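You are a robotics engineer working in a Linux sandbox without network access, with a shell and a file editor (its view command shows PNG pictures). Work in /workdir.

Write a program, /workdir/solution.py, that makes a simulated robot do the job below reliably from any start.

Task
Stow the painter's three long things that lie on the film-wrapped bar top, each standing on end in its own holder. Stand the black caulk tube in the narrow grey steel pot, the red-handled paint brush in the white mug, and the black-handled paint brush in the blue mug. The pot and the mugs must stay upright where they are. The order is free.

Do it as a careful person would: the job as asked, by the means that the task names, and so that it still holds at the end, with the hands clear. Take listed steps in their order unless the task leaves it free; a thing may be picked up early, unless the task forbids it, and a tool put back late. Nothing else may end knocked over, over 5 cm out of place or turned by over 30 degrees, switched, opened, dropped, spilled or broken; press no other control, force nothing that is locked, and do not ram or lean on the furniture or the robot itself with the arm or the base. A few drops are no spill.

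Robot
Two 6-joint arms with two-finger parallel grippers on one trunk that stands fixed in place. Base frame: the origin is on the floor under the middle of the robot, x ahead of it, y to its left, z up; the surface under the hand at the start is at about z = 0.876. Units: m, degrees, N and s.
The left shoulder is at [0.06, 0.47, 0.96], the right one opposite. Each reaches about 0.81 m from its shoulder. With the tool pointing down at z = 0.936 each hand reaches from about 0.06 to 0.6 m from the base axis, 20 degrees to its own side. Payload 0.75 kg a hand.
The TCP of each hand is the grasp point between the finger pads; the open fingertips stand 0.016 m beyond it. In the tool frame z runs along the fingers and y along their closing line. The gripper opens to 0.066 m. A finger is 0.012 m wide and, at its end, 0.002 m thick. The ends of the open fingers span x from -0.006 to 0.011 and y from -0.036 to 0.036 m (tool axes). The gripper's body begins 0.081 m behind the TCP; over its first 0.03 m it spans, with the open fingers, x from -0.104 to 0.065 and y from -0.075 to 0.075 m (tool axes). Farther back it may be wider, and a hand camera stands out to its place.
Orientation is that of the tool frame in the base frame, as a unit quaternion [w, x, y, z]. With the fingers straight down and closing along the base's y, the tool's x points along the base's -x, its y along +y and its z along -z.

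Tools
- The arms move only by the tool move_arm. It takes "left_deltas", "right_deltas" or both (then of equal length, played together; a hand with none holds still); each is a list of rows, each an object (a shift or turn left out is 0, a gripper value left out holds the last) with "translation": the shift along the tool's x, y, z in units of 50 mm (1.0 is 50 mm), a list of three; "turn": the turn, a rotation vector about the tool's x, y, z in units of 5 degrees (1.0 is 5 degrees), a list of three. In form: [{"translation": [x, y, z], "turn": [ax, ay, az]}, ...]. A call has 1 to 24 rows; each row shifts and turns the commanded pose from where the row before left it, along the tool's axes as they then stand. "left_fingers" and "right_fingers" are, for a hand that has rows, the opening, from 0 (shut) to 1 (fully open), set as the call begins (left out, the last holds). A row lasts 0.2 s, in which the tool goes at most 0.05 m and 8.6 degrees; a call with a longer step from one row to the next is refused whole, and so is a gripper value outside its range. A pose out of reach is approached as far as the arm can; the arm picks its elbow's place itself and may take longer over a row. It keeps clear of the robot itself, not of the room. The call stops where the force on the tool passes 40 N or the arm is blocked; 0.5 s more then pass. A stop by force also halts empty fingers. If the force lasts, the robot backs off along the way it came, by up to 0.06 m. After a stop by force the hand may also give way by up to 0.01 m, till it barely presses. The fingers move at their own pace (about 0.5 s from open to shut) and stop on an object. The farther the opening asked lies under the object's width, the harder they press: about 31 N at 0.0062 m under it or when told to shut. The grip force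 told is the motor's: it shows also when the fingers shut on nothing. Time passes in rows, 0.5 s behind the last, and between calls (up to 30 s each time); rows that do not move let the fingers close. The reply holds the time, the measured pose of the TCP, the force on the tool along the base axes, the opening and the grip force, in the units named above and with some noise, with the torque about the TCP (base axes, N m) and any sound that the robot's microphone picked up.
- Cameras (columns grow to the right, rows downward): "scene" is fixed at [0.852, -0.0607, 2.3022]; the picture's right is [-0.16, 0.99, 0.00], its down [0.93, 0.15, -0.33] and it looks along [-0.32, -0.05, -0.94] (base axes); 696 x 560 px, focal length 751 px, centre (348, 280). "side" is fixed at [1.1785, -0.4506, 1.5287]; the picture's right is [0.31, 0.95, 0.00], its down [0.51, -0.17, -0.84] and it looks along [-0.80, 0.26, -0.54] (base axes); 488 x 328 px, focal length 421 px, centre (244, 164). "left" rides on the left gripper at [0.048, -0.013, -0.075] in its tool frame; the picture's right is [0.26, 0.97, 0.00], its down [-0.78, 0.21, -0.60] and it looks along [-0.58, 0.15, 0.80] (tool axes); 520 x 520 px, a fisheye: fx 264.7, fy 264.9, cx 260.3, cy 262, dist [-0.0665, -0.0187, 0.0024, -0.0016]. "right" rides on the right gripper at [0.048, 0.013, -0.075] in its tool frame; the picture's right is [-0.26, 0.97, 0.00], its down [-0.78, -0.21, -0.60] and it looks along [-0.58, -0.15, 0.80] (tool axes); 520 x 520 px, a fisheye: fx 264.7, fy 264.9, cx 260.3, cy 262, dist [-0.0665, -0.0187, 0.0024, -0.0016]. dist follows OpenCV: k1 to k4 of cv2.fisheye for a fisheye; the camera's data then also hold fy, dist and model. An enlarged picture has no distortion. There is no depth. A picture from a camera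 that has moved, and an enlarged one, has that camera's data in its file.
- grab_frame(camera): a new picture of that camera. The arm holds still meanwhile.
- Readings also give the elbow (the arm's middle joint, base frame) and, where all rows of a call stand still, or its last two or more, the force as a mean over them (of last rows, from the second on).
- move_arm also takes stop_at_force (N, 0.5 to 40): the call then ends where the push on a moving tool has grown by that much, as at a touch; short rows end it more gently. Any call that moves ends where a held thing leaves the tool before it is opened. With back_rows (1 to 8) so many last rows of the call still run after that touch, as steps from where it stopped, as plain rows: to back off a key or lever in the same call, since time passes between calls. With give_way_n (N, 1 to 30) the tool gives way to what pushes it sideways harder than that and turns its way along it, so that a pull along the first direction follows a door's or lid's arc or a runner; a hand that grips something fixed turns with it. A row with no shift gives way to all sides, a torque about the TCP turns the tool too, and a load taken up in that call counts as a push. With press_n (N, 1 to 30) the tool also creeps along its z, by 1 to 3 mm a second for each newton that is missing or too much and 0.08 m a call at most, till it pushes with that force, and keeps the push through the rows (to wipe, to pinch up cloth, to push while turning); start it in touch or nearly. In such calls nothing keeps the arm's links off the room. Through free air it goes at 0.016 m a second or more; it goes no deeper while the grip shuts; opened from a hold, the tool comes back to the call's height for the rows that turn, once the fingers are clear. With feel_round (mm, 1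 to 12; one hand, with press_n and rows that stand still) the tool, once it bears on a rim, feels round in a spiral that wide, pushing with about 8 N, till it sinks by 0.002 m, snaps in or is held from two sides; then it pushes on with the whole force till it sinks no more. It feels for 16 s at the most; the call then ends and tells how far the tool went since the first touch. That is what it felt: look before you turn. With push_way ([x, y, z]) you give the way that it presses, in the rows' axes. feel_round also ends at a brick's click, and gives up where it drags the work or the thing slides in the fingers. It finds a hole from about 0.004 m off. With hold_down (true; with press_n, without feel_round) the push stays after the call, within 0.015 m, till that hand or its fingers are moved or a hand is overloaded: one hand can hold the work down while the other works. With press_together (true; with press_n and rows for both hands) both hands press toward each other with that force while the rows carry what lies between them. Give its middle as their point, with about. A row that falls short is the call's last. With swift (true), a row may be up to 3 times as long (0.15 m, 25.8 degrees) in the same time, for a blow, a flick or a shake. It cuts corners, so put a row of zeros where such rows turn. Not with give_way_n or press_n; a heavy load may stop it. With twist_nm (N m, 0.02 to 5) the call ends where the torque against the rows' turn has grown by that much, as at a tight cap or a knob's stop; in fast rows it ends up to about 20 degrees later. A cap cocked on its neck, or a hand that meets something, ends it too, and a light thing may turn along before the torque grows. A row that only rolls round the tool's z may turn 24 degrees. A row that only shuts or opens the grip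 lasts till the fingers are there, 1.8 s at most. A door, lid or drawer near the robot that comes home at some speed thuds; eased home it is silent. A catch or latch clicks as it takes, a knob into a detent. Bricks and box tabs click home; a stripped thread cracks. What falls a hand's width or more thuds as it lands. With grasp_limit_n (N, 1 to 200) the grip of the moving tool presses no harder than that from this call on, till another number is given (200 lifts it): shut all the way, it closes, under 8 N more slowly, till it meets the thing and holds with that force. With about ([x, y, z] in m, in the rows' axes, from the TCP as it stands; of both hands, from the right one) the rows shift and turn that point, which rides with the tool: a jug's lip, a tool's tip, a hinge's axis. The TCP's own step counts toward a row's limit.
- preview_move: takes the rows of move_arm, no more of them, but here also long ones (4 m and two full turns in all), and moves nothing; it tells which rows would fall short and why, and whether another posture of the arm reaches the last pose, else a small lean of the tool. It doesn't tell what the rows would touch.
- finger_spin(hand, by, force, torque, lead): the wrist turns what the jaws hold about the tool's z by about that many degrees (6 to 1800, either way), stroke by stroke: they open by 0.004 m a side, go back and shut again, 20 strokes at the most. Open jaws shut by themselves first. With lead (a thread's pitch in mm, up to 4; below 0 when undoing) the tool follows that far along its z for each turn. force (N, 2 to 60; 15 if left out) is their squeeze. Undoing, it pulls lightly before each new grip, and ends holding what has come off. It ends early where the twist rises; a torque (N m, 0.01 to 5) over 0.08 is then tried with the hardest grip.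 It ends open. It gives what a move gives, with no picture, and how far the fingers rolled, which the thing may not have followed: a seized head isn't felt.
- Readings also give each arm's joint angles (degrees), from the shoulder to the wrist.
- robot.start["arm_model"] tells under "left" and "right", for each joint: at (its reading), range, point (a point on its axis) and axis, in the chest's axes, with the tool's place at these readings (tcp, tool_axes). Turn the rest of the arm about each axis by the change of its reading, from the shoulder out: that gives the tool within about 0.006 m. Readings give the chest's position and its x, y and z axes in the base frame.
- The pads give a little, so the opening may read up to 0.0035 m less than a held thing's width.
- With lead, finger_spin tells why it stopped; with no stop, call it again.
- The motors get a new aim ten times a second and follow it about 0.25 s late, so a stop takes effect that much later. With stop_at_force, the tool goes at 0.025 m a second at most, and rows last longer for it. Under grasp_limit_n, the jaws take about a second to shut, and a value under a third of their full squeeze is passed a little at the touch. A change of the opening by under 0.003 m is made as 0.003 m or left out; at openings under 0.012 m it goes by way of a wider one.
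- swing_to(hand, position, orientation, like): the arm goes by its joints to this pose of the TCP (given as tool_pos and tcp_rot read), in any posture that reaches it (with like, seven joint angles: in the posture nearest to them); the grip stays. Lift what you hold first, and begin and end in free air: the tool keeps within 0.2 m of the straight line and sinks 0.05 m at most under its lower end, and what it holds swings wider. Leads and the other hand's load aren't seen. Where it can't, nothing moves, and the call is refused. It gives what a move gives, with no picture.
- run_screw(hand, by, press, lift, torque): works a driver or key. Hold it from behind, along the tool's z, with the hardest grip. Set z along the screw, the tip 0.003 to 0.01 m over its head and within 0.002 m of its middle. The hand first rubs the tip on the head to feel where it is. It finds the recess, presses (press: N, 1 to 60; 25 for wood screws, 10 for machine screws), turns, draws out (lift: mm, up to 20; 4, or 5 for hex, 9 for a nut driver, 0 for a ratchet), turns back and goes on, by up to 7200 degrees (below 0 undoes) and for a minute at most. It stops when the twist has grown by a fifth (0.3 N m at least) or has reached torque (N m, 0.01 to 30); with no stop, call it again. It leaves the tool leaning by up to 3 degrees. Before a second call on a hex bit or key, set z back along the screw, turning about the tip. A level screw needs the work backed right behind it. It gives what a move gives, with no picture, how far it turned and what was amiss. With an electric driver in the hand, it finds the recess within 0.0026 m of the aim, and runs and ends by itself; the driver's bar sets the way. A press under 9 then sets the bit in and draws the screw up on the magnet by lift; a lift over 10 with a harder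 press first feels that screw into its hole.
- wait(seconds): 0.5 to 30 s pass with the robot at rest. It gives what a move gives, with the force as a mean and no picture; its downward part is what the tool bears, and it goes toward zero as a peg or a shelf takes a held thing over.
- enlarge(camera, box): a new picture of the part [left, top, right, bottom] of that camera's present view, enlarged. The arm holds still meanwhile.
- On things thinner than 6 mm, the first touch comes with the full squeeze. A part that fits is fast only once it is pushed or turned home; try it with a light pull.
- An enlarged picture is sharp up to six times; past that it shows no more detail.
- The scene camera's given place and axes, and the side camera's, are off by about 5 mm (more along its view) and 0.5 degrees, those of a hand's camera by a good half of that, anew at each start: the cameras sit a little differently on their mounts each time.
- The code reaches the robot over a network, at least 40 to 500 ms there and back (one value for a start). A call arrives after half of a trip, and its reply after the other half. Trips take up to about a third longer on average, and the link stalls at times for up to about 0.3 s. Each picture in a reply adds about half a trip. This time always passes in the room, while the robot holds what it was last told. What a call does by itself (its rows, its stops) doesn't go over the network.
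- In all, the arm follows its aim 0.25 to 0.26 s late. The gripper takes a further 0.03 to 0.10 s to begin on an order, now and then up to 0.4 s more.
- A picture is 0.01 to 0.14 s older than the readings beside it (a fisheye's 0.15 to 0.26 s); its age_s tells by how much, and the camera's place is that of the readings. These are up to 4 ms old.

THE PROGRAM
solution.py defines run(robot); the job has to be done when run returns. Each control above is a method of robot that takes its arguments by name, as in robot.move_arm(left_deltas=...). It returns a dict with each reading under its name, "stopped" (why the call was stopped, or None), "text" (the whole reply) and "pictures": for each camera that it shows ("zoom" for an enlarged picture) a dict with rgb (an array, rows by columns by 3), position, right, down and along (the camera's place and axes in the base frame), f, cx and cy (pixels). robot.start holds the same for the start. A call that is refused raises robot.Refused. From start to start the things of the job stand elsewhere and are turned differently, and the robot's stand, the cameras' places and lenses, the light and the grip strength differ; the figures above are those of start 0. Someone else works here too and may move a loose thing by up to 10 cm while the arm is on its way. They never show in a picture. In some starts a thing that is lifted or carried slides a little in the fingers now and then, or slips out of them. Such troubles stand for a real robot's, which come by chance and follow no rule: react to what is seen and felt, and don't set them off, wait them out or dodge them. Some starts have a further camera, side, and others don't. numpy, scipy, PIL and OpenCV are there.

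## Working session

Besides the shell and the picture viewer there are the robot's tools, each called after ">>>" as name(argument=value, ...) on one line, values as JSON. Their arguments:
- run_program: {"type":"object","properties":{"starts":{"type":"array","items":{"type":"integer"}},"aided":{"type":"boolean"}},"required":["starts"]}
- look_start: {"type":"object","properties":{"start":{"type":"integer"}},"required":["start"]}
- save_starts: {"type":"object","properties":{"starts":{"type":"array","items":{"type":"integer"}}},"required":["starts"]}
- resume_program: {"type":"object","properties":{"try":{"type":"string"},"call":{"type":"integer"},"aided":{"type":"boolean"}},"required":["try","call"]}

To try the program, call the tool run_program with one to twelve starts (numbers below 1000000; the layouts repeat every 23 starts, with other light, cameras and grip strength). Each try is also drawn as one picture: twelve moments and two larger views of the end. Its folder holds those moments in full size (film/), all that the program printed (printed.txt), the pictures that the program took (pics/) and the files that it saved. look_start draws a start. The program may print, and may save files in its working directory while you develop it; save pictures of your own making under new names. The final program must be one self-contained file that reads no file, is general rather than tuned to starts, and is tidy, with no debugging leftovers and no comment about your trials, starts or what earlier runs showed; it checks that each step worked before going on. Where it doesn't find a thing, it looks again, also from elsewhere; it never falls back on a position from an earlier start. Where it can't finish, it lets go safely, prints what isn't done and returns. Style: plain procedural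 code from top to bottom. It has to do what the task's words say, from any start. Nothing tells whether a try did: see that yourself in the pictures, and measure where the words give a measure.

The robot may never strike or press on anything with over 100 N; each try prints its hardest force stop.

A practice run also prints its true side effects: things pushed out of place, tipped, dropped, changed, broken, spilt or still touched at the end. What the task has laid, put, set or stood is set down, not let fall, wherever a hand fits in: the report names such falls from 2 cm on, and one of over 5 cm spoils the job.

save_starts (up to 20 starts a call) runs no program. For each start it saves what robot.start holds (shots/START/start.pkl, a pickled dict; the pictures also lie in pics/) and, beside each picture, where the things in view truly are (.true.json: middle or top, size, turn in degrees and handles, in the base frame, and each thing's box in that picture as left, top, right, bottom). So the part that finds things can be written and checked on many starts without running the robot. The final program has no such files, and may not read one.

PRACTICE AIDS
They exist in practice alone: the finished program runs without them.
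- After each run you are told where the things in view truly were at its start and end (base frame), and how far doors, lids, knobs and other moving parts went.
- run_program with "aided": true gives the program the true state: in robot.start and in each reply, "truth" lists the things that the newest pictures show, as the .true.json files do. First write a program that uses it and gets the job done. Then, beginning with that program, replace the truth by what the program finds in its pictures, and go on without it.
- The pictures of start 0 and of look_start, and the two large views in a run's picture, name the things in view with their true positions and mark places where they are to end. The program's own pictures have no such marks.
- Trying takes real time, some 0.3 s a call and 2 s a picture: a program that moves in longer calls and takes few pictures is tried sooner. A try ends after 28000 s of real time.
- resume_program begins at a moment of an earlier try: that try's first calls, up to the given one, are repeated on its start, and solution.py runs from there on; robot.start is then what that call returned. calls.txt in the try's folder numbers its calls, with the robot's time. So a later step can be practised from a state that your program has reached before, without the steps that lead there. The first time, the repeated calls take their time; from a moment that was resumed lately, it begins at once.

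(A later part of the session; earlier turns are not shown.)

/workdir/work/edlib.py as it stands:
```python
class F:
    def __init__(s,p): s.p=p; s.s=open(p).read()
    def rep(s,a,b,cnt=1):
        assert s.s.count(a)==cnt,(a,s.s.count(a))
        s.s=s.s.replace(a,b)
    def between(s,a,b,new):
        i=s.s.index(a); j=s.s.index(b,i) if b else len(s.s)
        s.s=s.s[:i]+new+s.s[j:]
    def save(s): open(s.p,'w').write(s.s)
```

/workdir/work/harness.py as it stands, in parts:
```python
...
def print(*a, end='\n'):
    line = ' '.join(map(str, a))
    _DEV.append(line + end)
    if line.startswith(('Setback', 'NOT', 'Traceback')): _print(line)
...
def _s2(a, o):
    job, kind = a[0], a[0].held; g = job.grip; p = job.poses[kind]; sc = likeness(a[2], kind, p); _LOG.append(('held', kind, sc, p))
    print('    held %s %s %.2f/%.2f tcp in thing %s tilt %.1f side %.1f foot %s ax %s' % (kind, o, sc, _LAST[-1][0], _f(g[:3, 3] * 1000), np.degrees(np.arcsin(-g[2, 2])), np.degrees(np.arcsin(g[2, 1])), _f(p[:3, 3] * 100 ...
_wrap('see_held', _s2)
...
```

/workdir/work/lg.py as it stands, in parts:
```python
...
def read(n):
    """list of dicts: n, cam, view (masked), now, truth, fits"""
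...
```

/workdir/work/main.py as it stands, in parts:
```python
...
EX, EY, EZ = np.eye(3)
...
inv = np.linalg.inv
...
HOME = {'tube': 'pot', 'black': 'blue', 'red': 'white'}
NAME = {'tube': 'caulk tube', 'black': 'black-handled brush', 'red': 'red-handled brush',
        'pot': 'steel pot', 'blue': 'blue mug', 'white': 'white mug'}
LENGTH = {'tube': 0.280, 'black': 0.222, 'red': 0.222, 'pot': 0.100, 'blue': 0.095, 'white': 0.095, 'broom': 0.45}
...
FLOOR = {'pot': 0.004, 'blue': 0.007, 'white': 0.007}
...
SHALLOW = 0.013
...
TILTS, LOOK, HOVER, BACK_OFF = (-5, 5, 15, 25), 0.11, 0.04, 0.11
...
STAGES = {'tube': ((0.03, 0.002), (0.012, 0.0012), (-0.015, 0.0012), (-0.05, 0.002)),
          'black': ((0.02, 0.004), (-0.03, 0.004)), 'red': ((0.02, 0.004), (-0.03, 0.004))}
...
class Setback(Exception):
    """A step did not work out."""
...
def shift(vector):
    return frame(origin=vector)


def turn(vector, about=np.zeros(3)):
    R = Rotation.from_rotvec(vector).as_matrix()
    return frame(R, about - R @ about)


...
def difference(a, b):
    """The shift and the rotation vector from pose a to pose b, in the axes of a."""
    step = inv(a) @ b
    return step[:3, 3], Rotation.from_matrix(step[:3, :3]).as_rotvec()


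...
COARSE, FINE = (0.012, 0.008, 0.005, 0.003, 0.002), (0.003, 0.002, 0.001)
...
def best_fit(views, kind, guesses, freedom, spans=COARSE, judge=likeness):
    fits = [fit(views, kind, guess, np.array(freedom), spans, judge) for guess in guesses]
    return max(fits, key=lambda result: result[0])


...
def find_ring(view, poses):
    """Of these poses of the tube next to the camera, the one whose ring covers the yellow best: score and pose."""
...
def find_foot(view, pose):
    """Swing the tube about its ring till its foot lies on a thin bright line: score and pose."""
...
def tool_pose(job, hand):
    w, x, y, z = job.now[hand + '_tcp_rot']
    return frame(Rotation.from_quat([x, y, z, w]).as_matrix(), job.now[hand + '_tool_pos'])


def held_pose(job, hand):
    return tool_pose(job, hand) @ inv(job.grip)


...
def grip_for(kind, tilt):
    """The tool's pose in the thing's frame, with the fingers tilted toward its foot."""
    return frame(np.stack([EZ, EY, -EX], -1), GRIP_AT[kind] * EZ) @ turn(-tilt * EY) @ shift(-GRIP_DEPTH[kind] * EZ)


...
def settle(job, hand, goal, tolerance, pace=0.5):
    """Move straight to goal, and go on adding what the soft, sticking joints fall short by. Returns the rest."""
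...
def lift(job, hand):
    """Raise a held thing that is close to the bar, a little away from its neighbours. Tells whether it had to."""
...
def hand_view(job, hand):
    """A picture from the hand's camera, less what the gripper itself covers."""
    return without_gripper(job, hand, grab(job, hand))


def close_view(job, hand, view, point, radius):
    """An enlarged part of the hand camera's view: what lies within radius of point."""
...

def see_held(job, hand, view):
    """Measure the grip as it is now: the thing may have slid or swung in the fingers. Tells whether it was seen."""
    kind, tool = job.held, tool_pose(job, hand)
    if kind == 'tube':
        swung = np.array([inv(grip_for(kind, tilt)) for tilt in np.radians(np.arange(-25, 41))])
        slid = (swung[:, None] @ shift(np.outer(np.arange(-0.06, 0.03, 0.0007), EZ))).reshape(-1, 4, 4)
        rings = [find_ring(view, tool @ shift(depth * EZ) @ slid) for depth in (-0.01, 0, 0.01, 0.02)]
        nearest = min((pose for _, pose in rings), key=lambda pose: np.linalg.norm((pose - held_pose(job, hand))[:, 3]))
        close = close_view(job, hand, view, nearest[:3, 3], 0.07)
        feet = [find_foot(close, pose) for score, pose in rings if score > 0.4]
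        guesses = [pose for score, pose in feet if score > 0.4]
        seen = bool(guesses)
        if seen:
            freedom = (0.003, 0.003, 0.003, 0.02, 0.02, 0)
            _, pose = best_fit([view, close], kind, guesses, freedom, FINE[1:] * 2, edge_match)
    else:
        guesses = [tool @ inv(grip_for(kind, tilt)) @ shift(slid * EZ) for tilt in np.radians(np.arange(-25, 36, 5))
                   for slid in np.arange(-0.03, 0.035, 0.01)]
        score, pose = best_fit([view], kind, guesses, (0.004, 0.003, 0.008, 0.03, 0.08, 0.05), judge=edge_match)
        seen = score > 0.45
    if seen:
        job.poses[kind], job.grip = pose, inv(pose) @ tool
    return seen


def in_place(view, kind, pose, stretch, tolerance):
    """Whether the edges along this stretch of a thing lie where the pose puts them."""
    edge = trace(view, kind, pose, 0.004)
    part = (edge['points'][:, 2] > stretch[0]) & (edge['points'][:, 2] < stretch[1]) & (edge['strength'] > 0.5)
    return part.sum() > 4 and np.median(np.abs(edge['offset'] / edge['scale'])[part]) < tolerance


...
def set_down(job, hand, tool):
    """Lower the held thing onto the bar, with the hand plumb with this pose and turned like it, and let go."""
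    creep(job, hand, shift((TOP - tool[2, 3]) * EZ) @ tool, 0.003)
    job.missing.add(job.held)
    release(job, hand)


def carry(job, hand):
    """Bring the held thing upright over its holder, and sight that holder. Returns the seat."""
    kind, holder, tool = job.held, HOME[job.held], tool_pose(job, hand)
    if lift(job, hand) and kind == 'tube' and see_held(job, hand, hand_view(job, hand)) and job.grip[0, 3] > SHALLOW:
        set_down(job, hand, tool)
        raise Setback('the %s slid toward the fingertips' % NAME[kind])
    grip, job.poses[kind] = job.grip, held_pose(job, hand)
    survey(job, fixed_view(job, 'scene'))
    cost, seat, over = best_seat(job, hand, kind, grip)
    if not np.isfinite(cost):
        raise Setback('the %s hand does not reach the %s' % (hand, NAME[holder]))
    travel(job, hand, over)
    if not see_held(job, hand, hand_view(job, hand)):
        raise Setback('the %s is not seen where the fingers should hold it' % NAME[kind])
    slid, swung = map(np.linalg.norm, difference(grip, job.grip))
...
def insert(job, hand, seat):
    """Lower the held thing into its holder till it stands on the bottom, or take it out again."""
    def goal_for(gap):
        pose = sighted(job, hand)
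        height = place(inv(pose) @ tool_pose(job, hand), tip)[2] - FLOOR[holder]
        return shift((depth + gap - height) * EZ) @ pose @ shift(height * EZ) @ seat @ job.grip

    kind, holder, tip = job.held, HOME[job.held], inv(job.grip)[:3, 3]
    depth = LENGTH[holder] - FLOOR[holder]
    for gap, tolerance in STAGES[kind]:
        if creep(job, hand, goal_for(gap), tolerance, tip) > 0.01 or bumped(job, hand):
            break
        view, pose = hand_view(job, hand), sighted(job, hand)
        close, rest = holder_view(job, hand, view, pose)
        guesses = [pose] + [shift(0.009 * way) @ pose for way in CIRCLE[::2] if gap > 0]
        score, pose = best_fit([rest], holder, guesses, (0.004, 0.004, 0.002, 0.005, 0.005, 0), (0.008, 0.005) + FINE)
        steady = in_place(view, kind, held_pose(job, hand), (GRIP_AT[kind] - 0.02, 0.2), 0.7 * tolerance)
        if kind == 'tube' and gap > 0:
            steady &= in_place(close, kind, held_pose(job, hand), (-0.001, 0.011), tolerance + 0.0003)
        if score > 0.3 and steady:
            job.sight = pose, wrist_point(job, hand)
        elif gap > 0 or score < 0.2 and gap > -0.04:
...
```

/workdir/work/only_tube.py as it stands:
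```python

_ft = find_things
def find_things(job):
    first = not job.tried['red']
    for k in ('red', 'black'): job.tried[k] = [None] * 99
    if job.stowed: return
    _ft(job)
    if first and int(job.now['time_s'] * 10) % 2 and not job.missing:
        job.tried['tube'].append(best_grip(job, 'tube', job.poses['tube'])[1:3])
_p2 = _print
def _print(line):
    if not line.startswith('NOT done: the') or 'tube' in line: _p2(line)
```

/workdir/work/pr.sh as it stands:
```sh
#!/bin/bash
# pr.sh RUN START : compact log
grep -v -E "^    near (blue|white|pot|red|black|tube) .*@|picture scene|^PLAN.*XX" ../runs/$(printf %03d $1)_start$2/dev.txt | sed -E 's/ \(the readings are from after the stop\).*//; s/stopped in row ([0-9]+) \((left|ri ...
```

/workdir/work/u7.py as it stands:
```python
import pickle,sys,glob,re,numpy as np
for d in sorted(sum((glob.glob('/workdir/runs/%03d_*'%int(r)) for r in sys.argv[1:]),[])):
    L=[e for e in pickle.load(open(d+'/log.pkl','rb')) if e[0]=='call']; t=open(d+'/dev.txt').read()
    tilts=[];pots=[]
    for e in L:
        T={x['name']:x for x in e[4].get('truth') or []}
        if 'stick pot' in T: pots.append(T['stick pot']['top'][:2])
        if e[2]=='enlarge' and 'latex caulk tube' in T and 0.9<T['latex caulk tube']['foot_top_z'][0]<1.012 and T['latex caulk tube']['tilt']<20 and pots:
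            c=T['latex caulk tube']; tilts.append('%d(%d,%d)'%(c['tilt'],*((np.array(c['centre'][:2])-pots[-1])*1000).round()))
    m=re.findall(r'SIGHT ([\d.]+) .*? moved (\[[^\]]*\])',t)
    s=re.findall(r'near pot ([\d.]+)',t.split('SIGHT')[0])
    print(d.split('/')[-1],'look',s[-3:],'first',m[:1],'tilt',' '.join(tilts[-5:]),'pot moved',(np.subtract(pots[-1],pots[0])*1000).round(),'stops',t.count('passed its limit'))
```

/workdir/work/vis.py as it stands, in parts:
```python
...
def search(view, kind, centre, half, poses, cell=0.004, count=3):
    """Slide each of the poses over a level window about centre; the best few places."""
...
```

```bash
cd /workdir/work; python3 - <<'EOF'
import glob,re
for d in sorted(glob.glob('../runs/03[037]_*')):
    t=open(d+'/dev.txt').read()
    for part in t.split('PLAN tube')[1:]:
        m=re.findall(r'held tube (\w+) ([\d.]+)/([\d.]+) tcp in thing (\S+) tilt (\S+) side (\S+)',part)
        if m: print(d[8:],re.search(r'tilt (\S+)',part).group(1),' | '.join(' '.join([x[0][0],x[2],x[3],x[4],x[5]]) for x in m[:3]))
EOF
```

```text
030_start107 25 T 0.32 [-16.5,1.6,126.3] 15.2 -2.3 | T 0.54 [-2.,4.7,119.9] 26.8 -0.2 | T 0.35 [-2.4,4.7,119.7] 26.9 -0.3
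030_start112 25 T 0.35 [-10.2,3.2,123.8] 7.1 2.4 | T 0.51 [3.5,-0.2,117.4] 19.9 -0.3 | T 0.61 [5.6,-1.3,118.4] 18.6 -0.0
030_start116 5 T 0.55 [16.2,0.1,120.9] 2.3 0.1
030_start154 15 T 0.44 [14.1,0.6,121.6] 12.2 0.3
030_start154 25 T 0.31 [-13.4,4.6,123.9] 11.8 2.0 | T 0.58 [-1.7,0.8,118.4] 22.0 -0.1 | T 0.48 [-1.5,0.6,118.3] 21.9 -0.0
030_start179 15 T 0.53 [16.1,2.1,121.] 10.8 0.2
030_start179 5 T 0.44 [6.,1.6,116.7] 10.8 -0.8
030_start179 5 T 0.54 [-1.9,2.9,117.6] 2.9 0.1 | T 0.68 [-1.7,1.4,117.5] 3.3 0.6 | T 0.68 [-3.6,1.1,120.4] 4.9 0.1
030_start21 15 T 0.46 [13.9,2.,121.5] 9.6 0.5
030_start21 25 F 0.47 [0.9,0.,118.4] 25.0 0.0 | T 0.45 [-7.,2.6,116.7] 20.4 -1.2 | T 0.40 [-6.8,2.3,116.6] 20.3 -1.2
030_start3 25 T 0.41 [-3.4,-1.7,122.1] 19.0 -2.0 | T 0.61 [1.6,-0.9,119.5] 23.6 -0.5
030_start9 25 F 0.48 [0.9,0.,118.4] 25.0 0.0 | T 0.53 [-5.5,-0.9,117.6] 22.6 0.2
033_start216 15 T 0.32 [-9.5,1.5,119.7] 11.2 0.4 | T 0.56 [-4.6,0.3,117.6] 10.8 -0.0
033_start217 5 T 0.42 [0.7,-1.7,120.5] 5.5 0.0 | T 0.60 [0.8,-1.4,120.3] 6.0 -0.2
037_start10 15 T 0.23 [-18.5,4.1,129.2] -8.4 2.8 | T 0.57 [1.9,1.1,120.8] 13.9 -0.3 | T 0.56 [0.4,1.6,120.6] 14.3 -0.5
037_start102 5 T 0.46 [-1.8,0.,120.7] 4.2 0.2 | T 0.68 [-0.1,0.3,119.8] 4.0 0.1 | T 0.66 [-3.3,0.2,124.] 6.9 -0.0
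037_start104 5 F 0.60 [1.,0.,118.1] 5.0 0.0 | T 0.55 [4.5,-1.3,124.3] 2.6 -0.2
037_start107 15 T 0.32 [-8.3,-1.3,119.3] 10.4 -3.6 | T 0.49 [-2.5,4.2,117.] 13.4 -0.2
037_start110 5 T 0.53 [0.2,2.1,116.8] 2.3 -0.4 | T 0.65 [-4.9,0.3,120.3] 4.8 0.3
037_start111 25 F 0.45 [0.9,0.,118.4] 25.0 0.0 | T 0.60 [0.5,-2.4,117.4] 18.5 -0.1 | T 0.59 [0.5,-2.6,117.3] 18.5 -0.1
037_start113 15 T 0.49 [1.9,1.6,116.6] 8.7 0.2 | T 0.67 [3.3,2.5,117.2] 8.9 -0.1 | T 0.65 [3.6,1.3,115.8] 8.6 -0.1
037_start116 15 T 0.37 [-4.6,-2.8,120.7] 7.3 -3.5 | T 0.69 [1.4,0.1,118.6] 11.9 -0.3
037_start117 15 T 0.36 [-16.,2.2,127.3] -2.9 3.6 | T 0.72 [-0.8,-2.9,118.8] 11.2 0.4 | T 0.63 [-0.7,-2.5,118.8] 11.2 0.4
037_start217 15 T 0.32 [-3.5,-3.,123.1] 9.2 -2.5 | T 0.67 [-0.3,-2.1,121.] 13.7 -0.1 | T 0.62 [-0.4,-1.7,125.8] 13.8 -0.2
037_start6 15 T 0.46 [-0.1,1.7,117.1] 11.1 0.5 | T 0.61 [0.7,1.8,116.6] 11.1 0.1
037_start7 5 T 0.40 [-0.9,-0.2,118.3] 3.1 0.2 | T 0.59 [-2.,-1.4,118.5] 4.2 0.7
```

```bash
cd /workdir/work; python3 - <<'EOF'
from edlib import F
f=F('main.py')
f.between('def see_held(job, hand, view):','def in_place(','''def see_held(job, hand, view):
    """Measure the grip as it is now: the thing may have slid or swung. Returns the match, 0 if it was not seen."""
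    kind, tool = job.held, tool_pose(job, hand)
    if kind == 'tube':
        swung = np.array([inv(grip_for(kind, tilt)) for tilt in np.radians(np.arange(-25, 41))])
        slid = (swung[:, None] @ shift(np.outer(np.arange(-0.06, 0.03, 0.0007), EZ))).reshape(-1, 4, 4)
        rings = [find_ring(view, tool @ shift(depth * EZ) @ slid) for depth in (-0.01, 0, 0.01, 0.02)]
        nearest = min((pose for _, pose in rings), key=lambda pose: np.linalg.norm((pose - held_pose(job, hand))[:, 3]))
        close = close_view(job, hand, view, nearest[:3, 3], 0.07)
        feet = [find_foot(close, pose) for score, pose in rings if score > 0.4]
        guesses = [pose for score, pose in feet if score > 0.4]
        if not guesses:
            return 0
        freedom = (0.003, 0.003, 0.003, 0.02, 0.02, 0)
        score, pose = best_fit([view, close], kind, guesses, freedom, FINE[1:] * 2, edge_match)
    else:
        guesses = [tool @ inv(grip_for(kind, tilt)) @ shift(slid * EZ) for tilt in np.radians(np.arange(-25, 36, 5))
                   for slid in np.arange(-0.03, 0.035, 0.01)]
        score, pose = best_fit([view], kind, guesses, (0.004, 0.003, 0.008, 0.03, 0.08, 0.05), judge=edge_match)
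        if score < 0.45:
            return 0
    job.poses[kind], job.grip = pose, inv(pose) @ tool
    return score


''')
f.rep('''    kind, holder, tool = job.held, HOME[job.held], tool_pose(job, hand)
    if lift(job, hand) and kind == 'tube' and see_held(job, hand, hand_view(job, hand)) and job.grip[0, 3] > SHALLOW:
        set_down(job, hand, tool)
        raise Setback('the %s slid toward the fingertips' % NAME[kind])
''','''    kind, holder, tool, grip = job.held, HOME[job.held], tool_pose(job, hand), job.grip
    if lift(job, hand) and kind == 'tube':
        match = see_held(job, hand, hand_view(job, hand))
        if job.grip[0, 3] > SHALLOW:
            set_down(job, hand, tool)
            raise Setback('the %s slid toward the fingertips' % NAME[kind])
        # Against the shiny film the tube's foot is easily mistaken, so only a good match is planned with.
        if match < 0.42:
            job.grip = grip
''')
f.rep('''    depth = LENGTH[holder] - FLOOR[holder]
    for gap, tolerance in STAGES[kind]:
''','''    depth = LENGTH[holder] - FLOOR[holder]
    # The arm sags as it sets off toward the holder, so it makes that up on the way, while still beside the rim.
    d, w = difference(tool_pose(job, hand), goal_for(HOVER))
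    settle(job, hand, tool_pose(job, hand) @ shift(0.45 * d) @ turn(0.45 * w), 0.005, pace=0.25)
    for gap, tolerance in STAGES[kind]:
''')
f.save()
EOF
sed -n '/^def see_held/,/^def sighted/p' main.py | tail -22; awk 'length>120' main.py; sed -i 's/held %s %s %.2f/held %s %.2f %.2f/' harness.py; cat main.py harness.py only_tube.py > ../solution.py; python3 -c "import main"
```

```text
        if not guesses:
            return 0
        freedom = (0.003, 0.003, 0.003, 0.02, 0.02, 0)
        score, pose = best_fit([view, close], kind, guesses, freedom, FINE[1:] * 2, edge_match)
    else:
        guesses = [tool @ inv(grip_for(kind, tilt)) @ shift(slid * EZ) for tilt in np.radians(np.arange(-25, 36, 5))
                   for slid in np.arange(-0.03, 0.035, 0.01)]
        score, pose = best_fit([view], kind, guesses, (0.004, 0.003, 0.008, 0.03, 0.08, 0.05), judge=edge_match)
        if score < 0.45:
            return 0
    job.poses[kind], job.grip = pose, inv(pose) @ tool
    return score


def in_place(view, kind, pose, stretch, tolerance):
    """Whether the edges along this stretch of a thing lie where the pose puts them."""
    edge = trace(view, kind, pose, 0.004)
    part = (edge['points'][:, 2] > stretch[0]) & (edge['points'][:, 2] < stretch[1]) & (edge['strength'] > 0.5)
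    return part.sum() > 4 and np.median(np.abs(edge['offset'] / edge['scale'])[part]) < tolerance


def sighted(job, hand):
```

>>> run_program(starts=[217,10,102,107,111,110,7,6,113,214,117,222], aided=true)

```text
start 217: the program ran to its end; ended at 140 s after 105 calls; force stops 0; side effects: none; picture: runs/038_start217/film.png
truly, at the start (base frame, m): latex caulk tube middle [0.49, -0.141, 0.903], turned 90.0 degrees; stick pot top [0.648, -0.337, 0.88], turned -10.0 degrees; sash brush middle [0.441, 0.25, 0.895], turned -180.0 degrees; mug top [0.49, 0.408, 0.883], turned 0.0 degrees; paint brush middle [0.41, 0.1, 0.895], turned -77.0 degrees; mug top [0.6, 0.16, 0.892], turned 0.0 degrees; mug middle [0.508, 0.408, 0.923], turned 0.0 degrees; mug middle [0.617, 0.16, 0.933], turned 0.0 degrees
truly, at the end (base frame, m): latex caulk tube middle [0.649, -0.338, 1.02], turned -15.0 degrees; stick pot top [0.648, -0.337, 0.88], turned -10.0 degrees; sash brush middle [0.441, 0.25, 0.895], turned -180.0 degrees; mug top [0.49, 0.408, 0.883], turned 0.0 degrees; paint brush middle [0.41, 0.1, 0.895], turned -77.0 degrees; mug top [0.6, 0.16, 0.892], turned 0.0 degrees; stirrer pot middle [0.648, -0.337, 0.926], turned -10.0 degrees; mug middle [0.617, 0.16, 0.933], turned 0.0 degrees
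Setback: the caulk tube is not where it was.
Setback: the caulk tube did not go into the steel pot.

start 10: the program ran to its end; ended at 103 s after 80 calls; force stops 0; side effects: none; picture: runs/038_start10/film.png
truly, at the start (base frame, m): latex caulk tube middle [0.49, -0.141, 0.903], turned 90.0 degrees; stick pot top [0.648, -0.337, 0.88], turned -10.0 degrees; sash brush middle [0.442, 0.25, 0.895], turned 180.0 degrees; mug top [0.49, 0.407, 0.883], turned 0.0 degrees; paint brush middle [0.41, 0.099, 0.895], turned -77.0 degrees; mug top [0.6, 0.16, 0.892], turned 0.0 degrees; mug middle [0.508, 0.407, 0.923], turned 0.0 degrees; mug middle [0.617, 0.16, 0.933], turned 0.0 degrees
truly, at the end (base frame, m): latex caulk tube middle [0.647, -0.34, 1.02], turned -40.0 degrees; stick pot top [0.647, -0.339, 0.88], turned -10.0 degrees; sash brush middle [0.442, 0.25, 0.895], turned 180.0 degrees; mug top [0.49, 0.407, 0.883], turned 0.0 degrees; paint brush middle [0.41, 0.099, 0.895], turned -77.0 degrees; mug top [0.6, 0.16, 0.892], turned 0.0 degrees; stirrer pot middle [0.647, -0.339, 0.926], turned -10.0 degrees; mug middle [0.617, 0.16, 0.933], turned 0.0 degrees; switch plate middle [0.94, -0.177, 0.777], turned 180.0 degrees

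start 102: the program ran to its end; ended at 109 s after 77 calls; force stops 0; side effects: none; picture: runs/038_start102/film.png
truly, at the start (base frame, m): latex caulk tube middle [0.49, -0.141, 0.903], turned 90.0 degrees; stick pot top [0.648, -0.337, 0.88], turned -10.0 degrees; sash brush middle [0.442, 0.25, 0.895], turned 180.0 degrees; mug top [0.49, 0.407, 0.883], turned 0.0 degrees; paint brush middle [0.41, 0.099, 0.895], turned -77.0 degrees; mug top [0.6, 0.16, 0.892], turned 0.0 degrees; mug middle [0.617, 0.16, 0.933], turned 0.0 degrees; mug middle [0.508, 0.407, 0.923], turned 0.0 degrees
truly, at the end (base frame, m): latex caulk tube middle [0.648, -0.339, 1.02], turned -40.0 degrees; stick pot top [0.647, -0.337, 0.88], turned -10.0 degrees; sash brush middle [0.442, 0.25, 0.895], turned 180.0 degrees; mug top [0.49, 0.407, 0.883], turned 0.0 degrees; paint brush middle [0.41, 0.099, 0.895], turned -77.0 degrees; mug top [0.6, 0.16, 0.892], turned 0.0 degrees; stirrer pot middle [0.647, -0.337, 0.926], turned -10.0 degrees

start 107: the program ran to its end; ended at 148 s after 119 calls; force stops 0; side effects: none; picture: runs/038_start107/film.png
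truly, at the start (base frame, m): latex caulk tube middle [0.49, -0.241, 0.903], turned 90.0 degrees; stick pot top [0.603, -0.453, 0.88], turned 46.0 degrees; sash brush middle [0.441, 0.15, 0.895], turned -180.0 degrees; mug top [0.49, 0.308, 0.883], turned 0.0 degrees; paint brush middle [0.439, 0.07, 0.895], turned -180.0 degrees; mug top [0.6, 0.06, 0.892], turned 0.0 degrees; mug middle [0.508, 0.308, 0.923], turned 0.0 degrees; mug middle [0.617, 0.06, 0.933], turned 0.0 degrees
truly, at the end (base frame, m): latex caulk tube middle [0.608, -0.469, 1.02], turned -71.0 degrees; stick pot top [0.608, -0.468, 0.88], turned 52.0 degrees; sash brush middle [0.441, 0.15, 0.895], turned -180.0 degrees; mug top [0.49, 0.308, 0.883], turned 0.0 degrees; paint brush middle [0.439, 0.07, 0.895], turned -180.0 degrees; mug top [0.6, 0.06, 0.892], turned 0.0 degrees; stirrer pot middle [0.608, -0.468, 0.926], turned 52.0 degrees; mug middle [0.508, 0.308, 0.923], turned 0.0 degrees; mug middle [0.617, 0.06, 0.933], turned 0.0 degrees; switch plate middle [0.94, -0.277, 0.777], turned -180.0 degrees
Setback: the caulk tube did not go into the steel pot.

start 111: the program ran to its end; ended at 131 s after 82 calls; force stops 0; side effects: none; picture: runs/038_start111/film.png
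truly, at the start (base frame, m): latex caulk tube middle [0.49, -0.141, 0.903], turned 90.0 degrees; stick pot top [0.583, -0.356, 0.88], turned -96.0 degrees; sash brush middle [0.334, 0.37, 0.887], turned -41.0 degrees; mug top [0.49, 0.407, 0.883], turned 0.0 degrees; paint brush middle [0.455, 0.129, 0.895], turned -81.0 degrees; mug top [0.6, 0.16, 0.892], turned 0.0 degrees; mug middle [0.508, 0.407, 0.923], turned 0.0 degrees; stirrer pot middle [0.583, -0.356, 0.926], turned -96.0 degrees; mug middle [0.617, 0.16, 0.933], turned 0.0 degrees
truly, at the end (base frame, m): latex caulk tube middle [0.584, -0.356, 1.02], turned -52.0 degrees; stick pot top [0.583, -0.356, 0.88], turned -96.0 degrees; sash brush middle [0.334, 0.37, 0.887], turned -41.0 degrees; mug top [0.49, 0.407, 0.883], turned 0.0 degrees; paint brush middle [0.455, 0.129, 0.895], turned -81.0 degrees; mug top [0.6, 0.16, 0.892], turned 0.0 degrees; stirrer pot middle [0.583, -0.356, 0.926], turned -96.0 degrees
Setback: the caulk tube moved in the fingers.

start 110: the program ran to its end; ended at 131 s after 77 calls; force stops 0; side effects: none; picture: runs/038_start110/film.png
truly, at the start (base frame, m): latex caulk tube middle [0.49, -0.141, 0.903], turned 90.0 degrees; stick pot top [0.643, -0.295, 0.88], turned 134.0 degrees; sash brush middle [0.441, 0.25, 0.895], turned -180.0 degrees; mug top [0.49, 0.408, 0.883], turned 0.0 degrees; paint brush middle [0.439, 0.17, 0.895], turned -180.0 degrees; mug top [0.6, 0.16, 0.892], turned 0.0 degrees; mug middle [0.617, 0.16, 0.933], turned 0.0 degrees; mug middle [0.508, 0.408, 0.923], turned 0.0 degrees
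truly, at the end (base frame, m): latex caulk tube middle [0.645, -0.295, 1.02], turned -42.0 degrees; stick pot top [0.643, -0.295, 0.88], turned 134.0 degrees; sash brush middle [0.441, 0.25, 0.895], turned -180.0 degrees; mug top [0.49, 0.408, 0.883], turned 0.0 degrees; paint brush middle [0.439, 0.17, 0.895], turned -180.0 degrees; mug top [0.6, 0.16, 0.892], turned 0.0 degrees; stirrer pot middle [0.643, -0.295, 0.926], turned 134.0 degrees; mug middle [0.617, 0.16, 0.933], turned 0.0 degrees; mug middle [0.508, 0.408, 0.923], turned 0.0 degrees

start 7: the program ran to its end; ended at 112 s after 83 calls; force stops 0; side effects: none; picture: runs/038_start7/film.png
truly, at the start (base frame, m): latex caulk tube middle [0.49, -0.141, 0.903], turned 90.0 degrees; stick pot top [0.658, -0.306, 0.88], turned -14.0 degrees; sash brush middle [0.473, 0.194, 0.894], turned -91.0 degrees; paint brush middle [0.411, 0.078, 0.895], turned -87.0 degrees; mug top [0.6, 0.16, 0.892], turned 0.0 degrees; mug middle [0.617, 0.16, 0.933], turned 0.0 degrees; mug middle [0.508, 0.407, 0.923], turned 0.0 degrees
truly, at the end (base frame, m): latex caulk tube middle [0.657, -0.304, 1.02], turned -28.0 degrees; stick pot top [0.658, -0.306, 0.88], turned -14.0 degrees; sash brush middle [0.473, 0.194, 0.894], turned -91.0 degrees; paint brush middle [0.411, 0.078, 0.895], turned -87.0 degrees; mug top [0.6, 0.16, 0.892], turned 0.0 degrees; stirrer pot middle [0.658, -0.306, 0.926], turned -14.0 degrees; mug middle [0.617, 0.16, 0.933], turned 0.0 degrees; mug middle [0.508, 0.407, 0.923], turned 0.0 degrees

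start 6: the program ran to its end; ended at 110 s after 78 calls; force stops 0; side effects: none; picture: runs/038_start6/film.png
truly, at the start (base frame, m): latex caulk tube middle [0.49, -0.141, 0.903], turned 90.0 degrees; stick pot top [0.638, -0.283, 0.88], turned -113.0 degrees; sash brush middle [0.442, 0.25, 0.895], turned 180.0 degrees; paint brush middle [0.439, 0.17, 0.895], turned -180.0 degrees; mug top [0.6, 0.16, 0.892], turned 0.0 degrees; mug middle [0.508, 0.407, 0.923], turned 0.0 degrees; mug middle [0.617, 0.16, 0.933], turned 0.0 degrees; stirrer pot middle [0.638, -0.283, 0.926], turned -113.0 degrees
truly, at the end (base frame, m): latex caulk tube middle [0.638, -0.284, 1.02], turned -37.0 degrees; stick pot top [0.638, -0.283, 0.88], turned -114.0 degrees; sash brush middle [0.442, 0.25, 0.895], turned 180.0 degrees; paint brush middle [0.439, 0.17, 0.895], turned -180.0 degrees; mug top [0.6, 0.16, 0.892], turned 0.0 degrees; stirrer pot middle [0.638, -0.283, 0.926], turned -114.0 degrees; mug middle [0.617, 0.16, 0.933], turned 0.0 degrees

start 113: the program ran to its end; ended at 100 s after 73 calls; force stops 0; side effects: none; picture: runs/038_start113/film.png
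truly, at the start (base frame, m): latex caulk tube middle [0.49, -0.141, 0.903], turned 90.0 degrees; stick pot top [0.59, -0.317, 0.88], turned 22.0 degrees; sash brush middle [0.442, 0.25, 0.895], turned 180.0 degrees; paint brush middle [0.439, 0.17, 0.895], turned -180.0 degrees; mug top [0.6, 0.16, 0.892], turned 0.0 degrees; mug middle [0.508, 0.407, 0.923], turned 0.0 degrees; mug middle [0.617, 0.16, 0.933], turned 0.0 degrees; stirrer pot middle [0.59, -0.317, 0.926], turned 22.0 degrees
truly, at the end (base frame, m): latex caulk tube middle [0.59, -0.316, 1.02], turned -51.0 degrees; stick pot top [0.59, -0.317, 0.88], turned 22.0 degrees; sash brush middle [0.442, 0.25, 0.895], turned 180.0 degrees; paint brush middle [0.439, 0.17, 0.895], turned -180.0 degrees; mug top [0.6, 0.16, 0.892], turned 0.0 degrees; stirrer pot middle [0.59, -0.317, 0.926], turned 22.0 degrees; mug middle [0.617, 0.16, 0.933], turned 0.0 degrees; mug middle [0.508, 0.407, 0.923], turned 0.0 degrees

start 214: the program ran to its end; ended at 160 s after 132 calls; force stops 0; side effects: none; picture: runs/038_start214/film.png
truly, at the start (base frame, m): latex caulk tube middle [0.49, -0.141, 0.903], turned 90.0 degrees; sash brush middle [0.473, 0.194, 0.894], turned -91.0 degrees; mug top [0.49, 0.408, 0.883], turned 0.0 degrees; paint brush middle [0.411, 0.078, 0.895], turned -87.0 degrees; mug top [0.6, 0.16, 0.892], turned 0.0 degrees; mug middle [0.508, 0.408, 0.923], turned 0.0 degrees; mug middle [0.617, 0.16, 0.933], turned 0.0 degrees
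truly, at the end (base frame, m): latex caulk tube middle [0.657, -0.303, 1.02], turned -29.0 degrees; stick pot top [0.658, -0.305, 0.88], turned -15.0 degrees; sash brush middle [0.473, 0.194, 0.894], turned -91.0 degrees; mug top [0.49, 0.408, 0.883], turned 0.0 degrees; paint brush middle [0.411, 0.078, 0.895], turned -87.0 degrees; mug top [0.6, 0.16, 0.892], turned 0.0 degrees; stirrer pot middle [0.658, -0.305, 0.926], turned -15.0 degrees; mug middle [0.617, 0.16, 0.933], turned 0.0 degrees; mug middle [0.508, 0.408, 0.923], turned 0.0 degrees; switch plate middle [0.94, -0.177, 0.777], turned -180.0 degrees
Setback: the caulk tube did not go into the steel pot.

start 117: the program ran to its end; ended at 153 s after 124 calls; force stops 0; side effects: none; picture: runs/038_start117/film.png
truly, at the start (base frame, m): latex caulk tube middle [0.49, -0.241, 0.903], turned 90.0 degrees; stick pot top [0.666, -0.391, 0.88], turned 124.0 degrees; sash brush middle [0.442, 0.15, 0.895], turned 180.0 degrees; mug top [0.49, 0.307, 0.883], turned 0.0 degrees; paint brush middle [0.439, 0.07, 0.895], turned -180.0 degrees; mug top [0.6, 0.06, 0.892], turned 0.0 degrees; mug middle [0.508, 0.307, 0.923], turned 0.0 degrees; mug middle [0.617, 0.06, 0.933], turned 0.0 degrees
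truly, at the end (base frame, m): latex caulk tube middle [0.667, -0.391, 1.02], turned -45.0 degrees; stick pot top [0.666, -0.391, 0.88], turned 124.0 degrees; sash brush middle [0.442, 0.15, 0.895], turned 180.0 degrees; mug top [0.49, 0.307, 0.883], turned 0.0 degrees; paint brush middle [0.439, 0.07, 0.895], turned -180.0 degrees; mug top [0.6, 0.06, 0.892], turned 0.0 degrees; stirrer pot middle [0.666, -0.391, 0.926], turned 124.0 degrees; mug middle [0.617, 0.06, 0.933], turned 0.0 degrees; mug middle [0.508, 0.307, 0.923], turned 0.0 degrees; switch plate middle [0.94, -0.277, 0.777], turned 180.0 degrees
Setback: the caulk tube did not go into the steel pot.

start 222: the program ran to its end; ended at 94 s after 75 calls; force stops 0; side effects: none; picture: runs/038_start222/film.png
truly, at the start (base frame, m): latex caulk tube middle [0.49, -0.241, 0.903], turned 90.0 degrees; stick pot top [0.603, -0.453, 0.88], turned 46.0 degrees; sash brush middle [0.442, 0.15, 0.895], turned 180.0 degrees; mug top [0.49, 0.307, 0.883], turned 0.0 degrees; paint brush middle [0.439, 0.07, 0.895], turned -180.0 degrees; mug top [0.6, 0.06, 0.892], turned 0.0 degrees; mug middle [0.508, 0.307, 0.923], turned 0.0 degrees; mug middle [0.617, 0.06, 0.933], turned 0.0 degrees; stirrer pot middle [0.603, -0.453, 0.926], turned 46.0 degrees
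truly, at the end (base frame, m): latex caulk tube middle [0.602, -0.454, 1.02], turned -65.0 degrees; stick pot top [0.603, -0.453, 0.88], turned 46.0 degrees; sash brush middle [0.442, 0.15, 0.895], turned 180.0 degrees; paint brush middle [0.439, 0.07, 0.895], turned -180.0 degrees; mug top [0.6, 0.06, 0.892], turned 0.0 degrees; stirrer pot middle [0.603, -0.453, 0.926], turned 46.0 degrees; mug middle [0.508, 0.307, 0.923], turned 0.0 degrees; mug middle [0.617, 0.06, 0.933], turned 0.0 degrees
```

```bash
cd /workdir/work; wc -l main.py; python3 u7.py 38; ./pr.sh 38 107 | head -120
```

```text
1399 main.py
038_start10 look ['0.62', '0.64'] first [('0.58', '[0.4,0.9,-0.3]')] tilt 3(-100,-21) 2(6,-4) 1(3,-3) 1(3,-3) 1(2,-1) pot moved [-1. -2.] stops 0
038_start102 look ['0.63', '0.71'] first [('0.60', '[2.8,0.6,0.1]')] tilt 1(2,-1) 1(1,-2) 1(2,-2) 1(-1,-1) pot moved [-1.  0.] stops 0
038_start107 look ['0.56', '0.56', '0.61'] first [('0.67', '[-4.5,-6.,-0.9]')] tilt 3(-79,1) 2(11,5) 4(9,2) 6(3,4) 6(1,12) pot moved [  5. -15.] stops 0
038_start110 look ['0.78', '0.84'] first [('0.60', '[2.2,-3.3,1.3]')] tilt 1(4,0) 2(5,-3) 1(4,-2) 1(2,0) pot moved [0. 0.] stops 0
038_start111 look ['0.58', '0.52'] first [('0.54', '[-3.9,5.6,-2.8]')] tilt 1(4,-3) 1(-1,3) 1(1,1) 1(-1,2) pot moved [0. 0.] stops 0
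038_start113 look ['0.57', '0.61'] first [('0.51', '[-2.5,3.8,-2.3]')] tilt 1(3,-2) 1(1,1) 0(1,0) 0(-1,1) pot moved [0. 0.] stops 0
038_start117 look ['0.88', '0.70'] first [('0.70', '[3.3,0.4,0.6]')] tilt 1(3,-4) 1(3,-5) 1(3,-1) 1(2,-1) 1(2,-1) pot moved [0. 0.] stops 0
038_start214 look ['0.76', '0.57'] first [('0.45', '[9.6,-0.1,0.3]')] tilt 3(10,-5) 2(-1,-6) 2(6,-6) 3(6,-3) 4(5,-6) pot moved [0. 1.] stops 0
038_start217 look ['0.66', '0.65'] first [('0.64', '[-1.5,-3.,-0.1]')] tilt 2(-96,-21) 1(5,0) 1(3,-3) 1(2,-3) 1(0,-2) pot moved [0. 0.] stops 0
038_start222 look ['0.57', '0.60'] first [('0.70', '[-2.6,-3.6,0.8]')] tilt 1(4,-2) 1(1,-5) 1(0,-3) 1(-3,-2) pot moved [0. 0.] stops 0
038_start6 look ['0.72', '0.69'] first [('0.73', '[-4.4,-1.1,0.5]')] tilt 1(7,-3) 0(0,-2) 0(3,-1) 0(0,1) pot moved [0. 0.] stops 0
038_start7 look ['0.78', '0.70'] first [('0.53', '[7.6,0.1,0.4]')] tilt 2(0,-5) 3(7,-4) 3(7,-3) 3(5,-3) pot moved [0. 0.] stops 0
    bar blue 0.85 [591.,59.,976.] ax[-0.017,-0.007,1.]
    bar white 0.85 [481.,300.,974.] ax[-0.001,-0.005,1.]
    bar pot 0.56 [600.,-449.,975.] ax[0.018,-0.008,1.]
    bar tube 0.73 [486.,-218.,901.] ax[0.017,-0.997,-0.079]
    bar red 0.91 [397.,146.,891.] ax[-0.995,-0.012,0.098]
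    bar black 0.68 [395.,67.,892.] ax[-1.,0.004,0.011]
    broom 0.74 [626.,231.,968.] ax[0.625,-0.112,-0.773]
PLAN tube cost 0.66 right tilt 15 at 0.118 way 1
PLAN tube cost 0.87 right tilt 5 at 0.118 way 1
    near pot 0.56 [600.,-449.,975.] ax[0.017,-0.008,1.]
  #7 picture right
    near tube 0.65 [504.,-214.,909.] ax[-0.003,-1.,-0.011]
  #9 picture right
    near tube 0.64 [501.,-213.,907.] ax[0.004,-1.,-0.018]
  #12 picture right
    near tube 0.63 [498.,-212.,907.] ax[0.007,-1.,-0.018]
    offset [6.,2.9,0.]
    CREEP short -0.3 Fz 6 z 907.9
    EASE z 907.9 Fz 6
  #18 t36 right rows 4 {'right_fingers': 0} pos [497.3,-212.4,907.] F [-0.,1.,8.] w 0.0462  
  #21 picture right
    ring 0.88    ring 0.88    ring 0.87    ring 0.83    foot 0.40    foot 0.08    foot 0.06    foot 0.08    held tube 0.14 0.12/0.14 tcp in thing [-25.2,-1.2,131.] tilt -
    near pot 0.56 [606.,-446.,975.] ax[0.018,-0.009,1.]
  #26 picture right
    ring 0.79    ring 0.79    ring 0.75    ring 0.75    foot 0.87    foot 0.82    foot 0.79    foot 0.78    held tube 0.51 0.43/0.51 tcp in thing [-2.3,1.6,119.3] tilt 4.
  #29 picture right
    near pot 0.56 [619.,-431.,982.] ax[-0.019,0.008,1.]
  #31 picture right
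    near pot 0.61 [617.,-432.,986.] ax[-0.03,0.018,0.999]
    CREEP short -3.7 Fz 1 z 1130.1
  #37 picture right
    in_place (0.09799999999999999, 0.2) True n 14 median 0.47 mm
    SIGHT 0.67 holder [612.,-438.,982.] ax[-0.032,0.02,0.999] moved [-4.5,-6.,-0.9] foot in holder [6.4,5.8,128.3] ax [-0.003,-0.003,1.]
    in_place (-0.001, 0.011) True n 16 median 0.47 mm
    CREEP short 0.0 Fz -4 z 1113.8
  #40 picture right
    in_place (0.09799999999999999, 0.2) True n 14 median 0.44 mm
    SIGHT 0.67 holder [611.,-436.,983.] ax[-0.032,0.021,0.999] moved [-0.4,1.2,0.4] foot in holder [0.5,-0.5,111.6] ax [0.029,0.011,1.]
    in_place (-0.001, 0.011) True n 16 median 0.64 mm
    CREEP short 15.3 Fz 17 z 1102.4
    CREEP short -2.1 Fz -7 z 1144.4
Setback: the caulk tube did not go into the steel pot.
  #67 picture right
    ring 0.73    ring 0.79    ring 0.77    ring 0.67    foot 0.95    foot 0.92    foot 0.91    foot 0.89    held tube 0.49 0.41/0.49 tcp in thing [2.6,1.2,119.1] tilt 4.4
  #70 picture right
    near pot 0.52 [623.,-432.,974.] ax[-0.013,-0.012,1.]
  #72 picture right
    near pot 0.60 [617.,-433.,985.] ax[-0.033,0.022,0.999]
    CREEP short -6.0 Fz 1 z 1127.4
  #78 picture right
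    in_place (0.09799999999999999, 0.2) True n 16 median 0.87 mm
    SIGHT 0.65 holder [613.,-437.,983.] ax[-0.035,0.022,0.999] moved [-3.8,-4.8,-0.4] foot in holder [5.,4.4,125.6] ax [0.009,0.006,1.]
    in_place (-0.001, 0.011) True n 16 median 0.50 mm
    CREEP short -2.6 Fz -6 z 1111.2
  #81 picture right
    in_place (0.09799999999999999, 0.2) True n 15 median 0.57 mm
    SIGHT 0.68 holder [612.,-436.,984.] ax[-0.035,0.022,0.999] moved [-0.4,1.1,0.9] foot in holder [0.7,-0.9,108.5] ax [0.031,0.016,0.999]
    in_place (-0.001, 0.011) True n 16 median 0.47 mm
    CREEP short -8.6 Fz 1 z 1079.0
  #96 picture right
    in_place (0.09799999999999999, 0.2) False n 13 median 1.21 mm
    SIGHT 0.21 holder [610.,-435.,984.] ax[-0.036,0.021,0.999] moved [-0.3,0.1,-0.4] foot in holder [0.3,0.6,76.5] ax [0.001,-0.001,1.]
    CREEP short 0.7 Fz 1 z 1053.5
  #102 picture right
    in_place (0.09799999999999999, 0.2) True n 14 median 1.23 mm
    SIGHT 0.42 holder [613.,-441.,983.] ax[-0.033,0.022,0.999] moved [3.3,-6.9,-0.8] foot in holder [-2.8,5.9,51.8] ax [-0.002,0.001,1.]
    CREEP short 32.8 Fz 14 z 1003.5
    EASE z 1004.2 Fz 2
  #117 t145 right rows 4 {'right_fingers': 1} pos [608.1,-437.,1000.] F [0.,1.,1.] w 0.0660  
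  #119 picture right
    near pot 0.45 [623.,-440.,985.] ax[-0.007,-0.019,1.]
    STAND tube thing 0.59 foot [3.7,-2.7,2.5] lean 2
Done: the caulk tube in the steel pot.
NOT done: the black-handled brush in the blue mug.
NOT done: the red-handled brush in the white mug.
END latex caulk tube [0.608, -0.469, 1.02] tilt 0 [0.88, 1.16]
END sash brush [0.441, 0.15, 0.895] tilt 0 [0.886, 0.903]
END paint brush [0.439, 0.07, 0.895] tilt 0 [0.886, 0.903]
END stirrer pot [0.608, -0.468, 0.926] tilt 0 [0.876, 0.976]
END mug [0.508, 0.308, 0.923] tilt 0 [0.876, 0.971]
END mug [0.617, 0.06, 0.933] tilt 2 [0.883, 0.982]
END switch plate [0.94, -0.277, 0.777] tilt 0 [0.775, 0.78]
```

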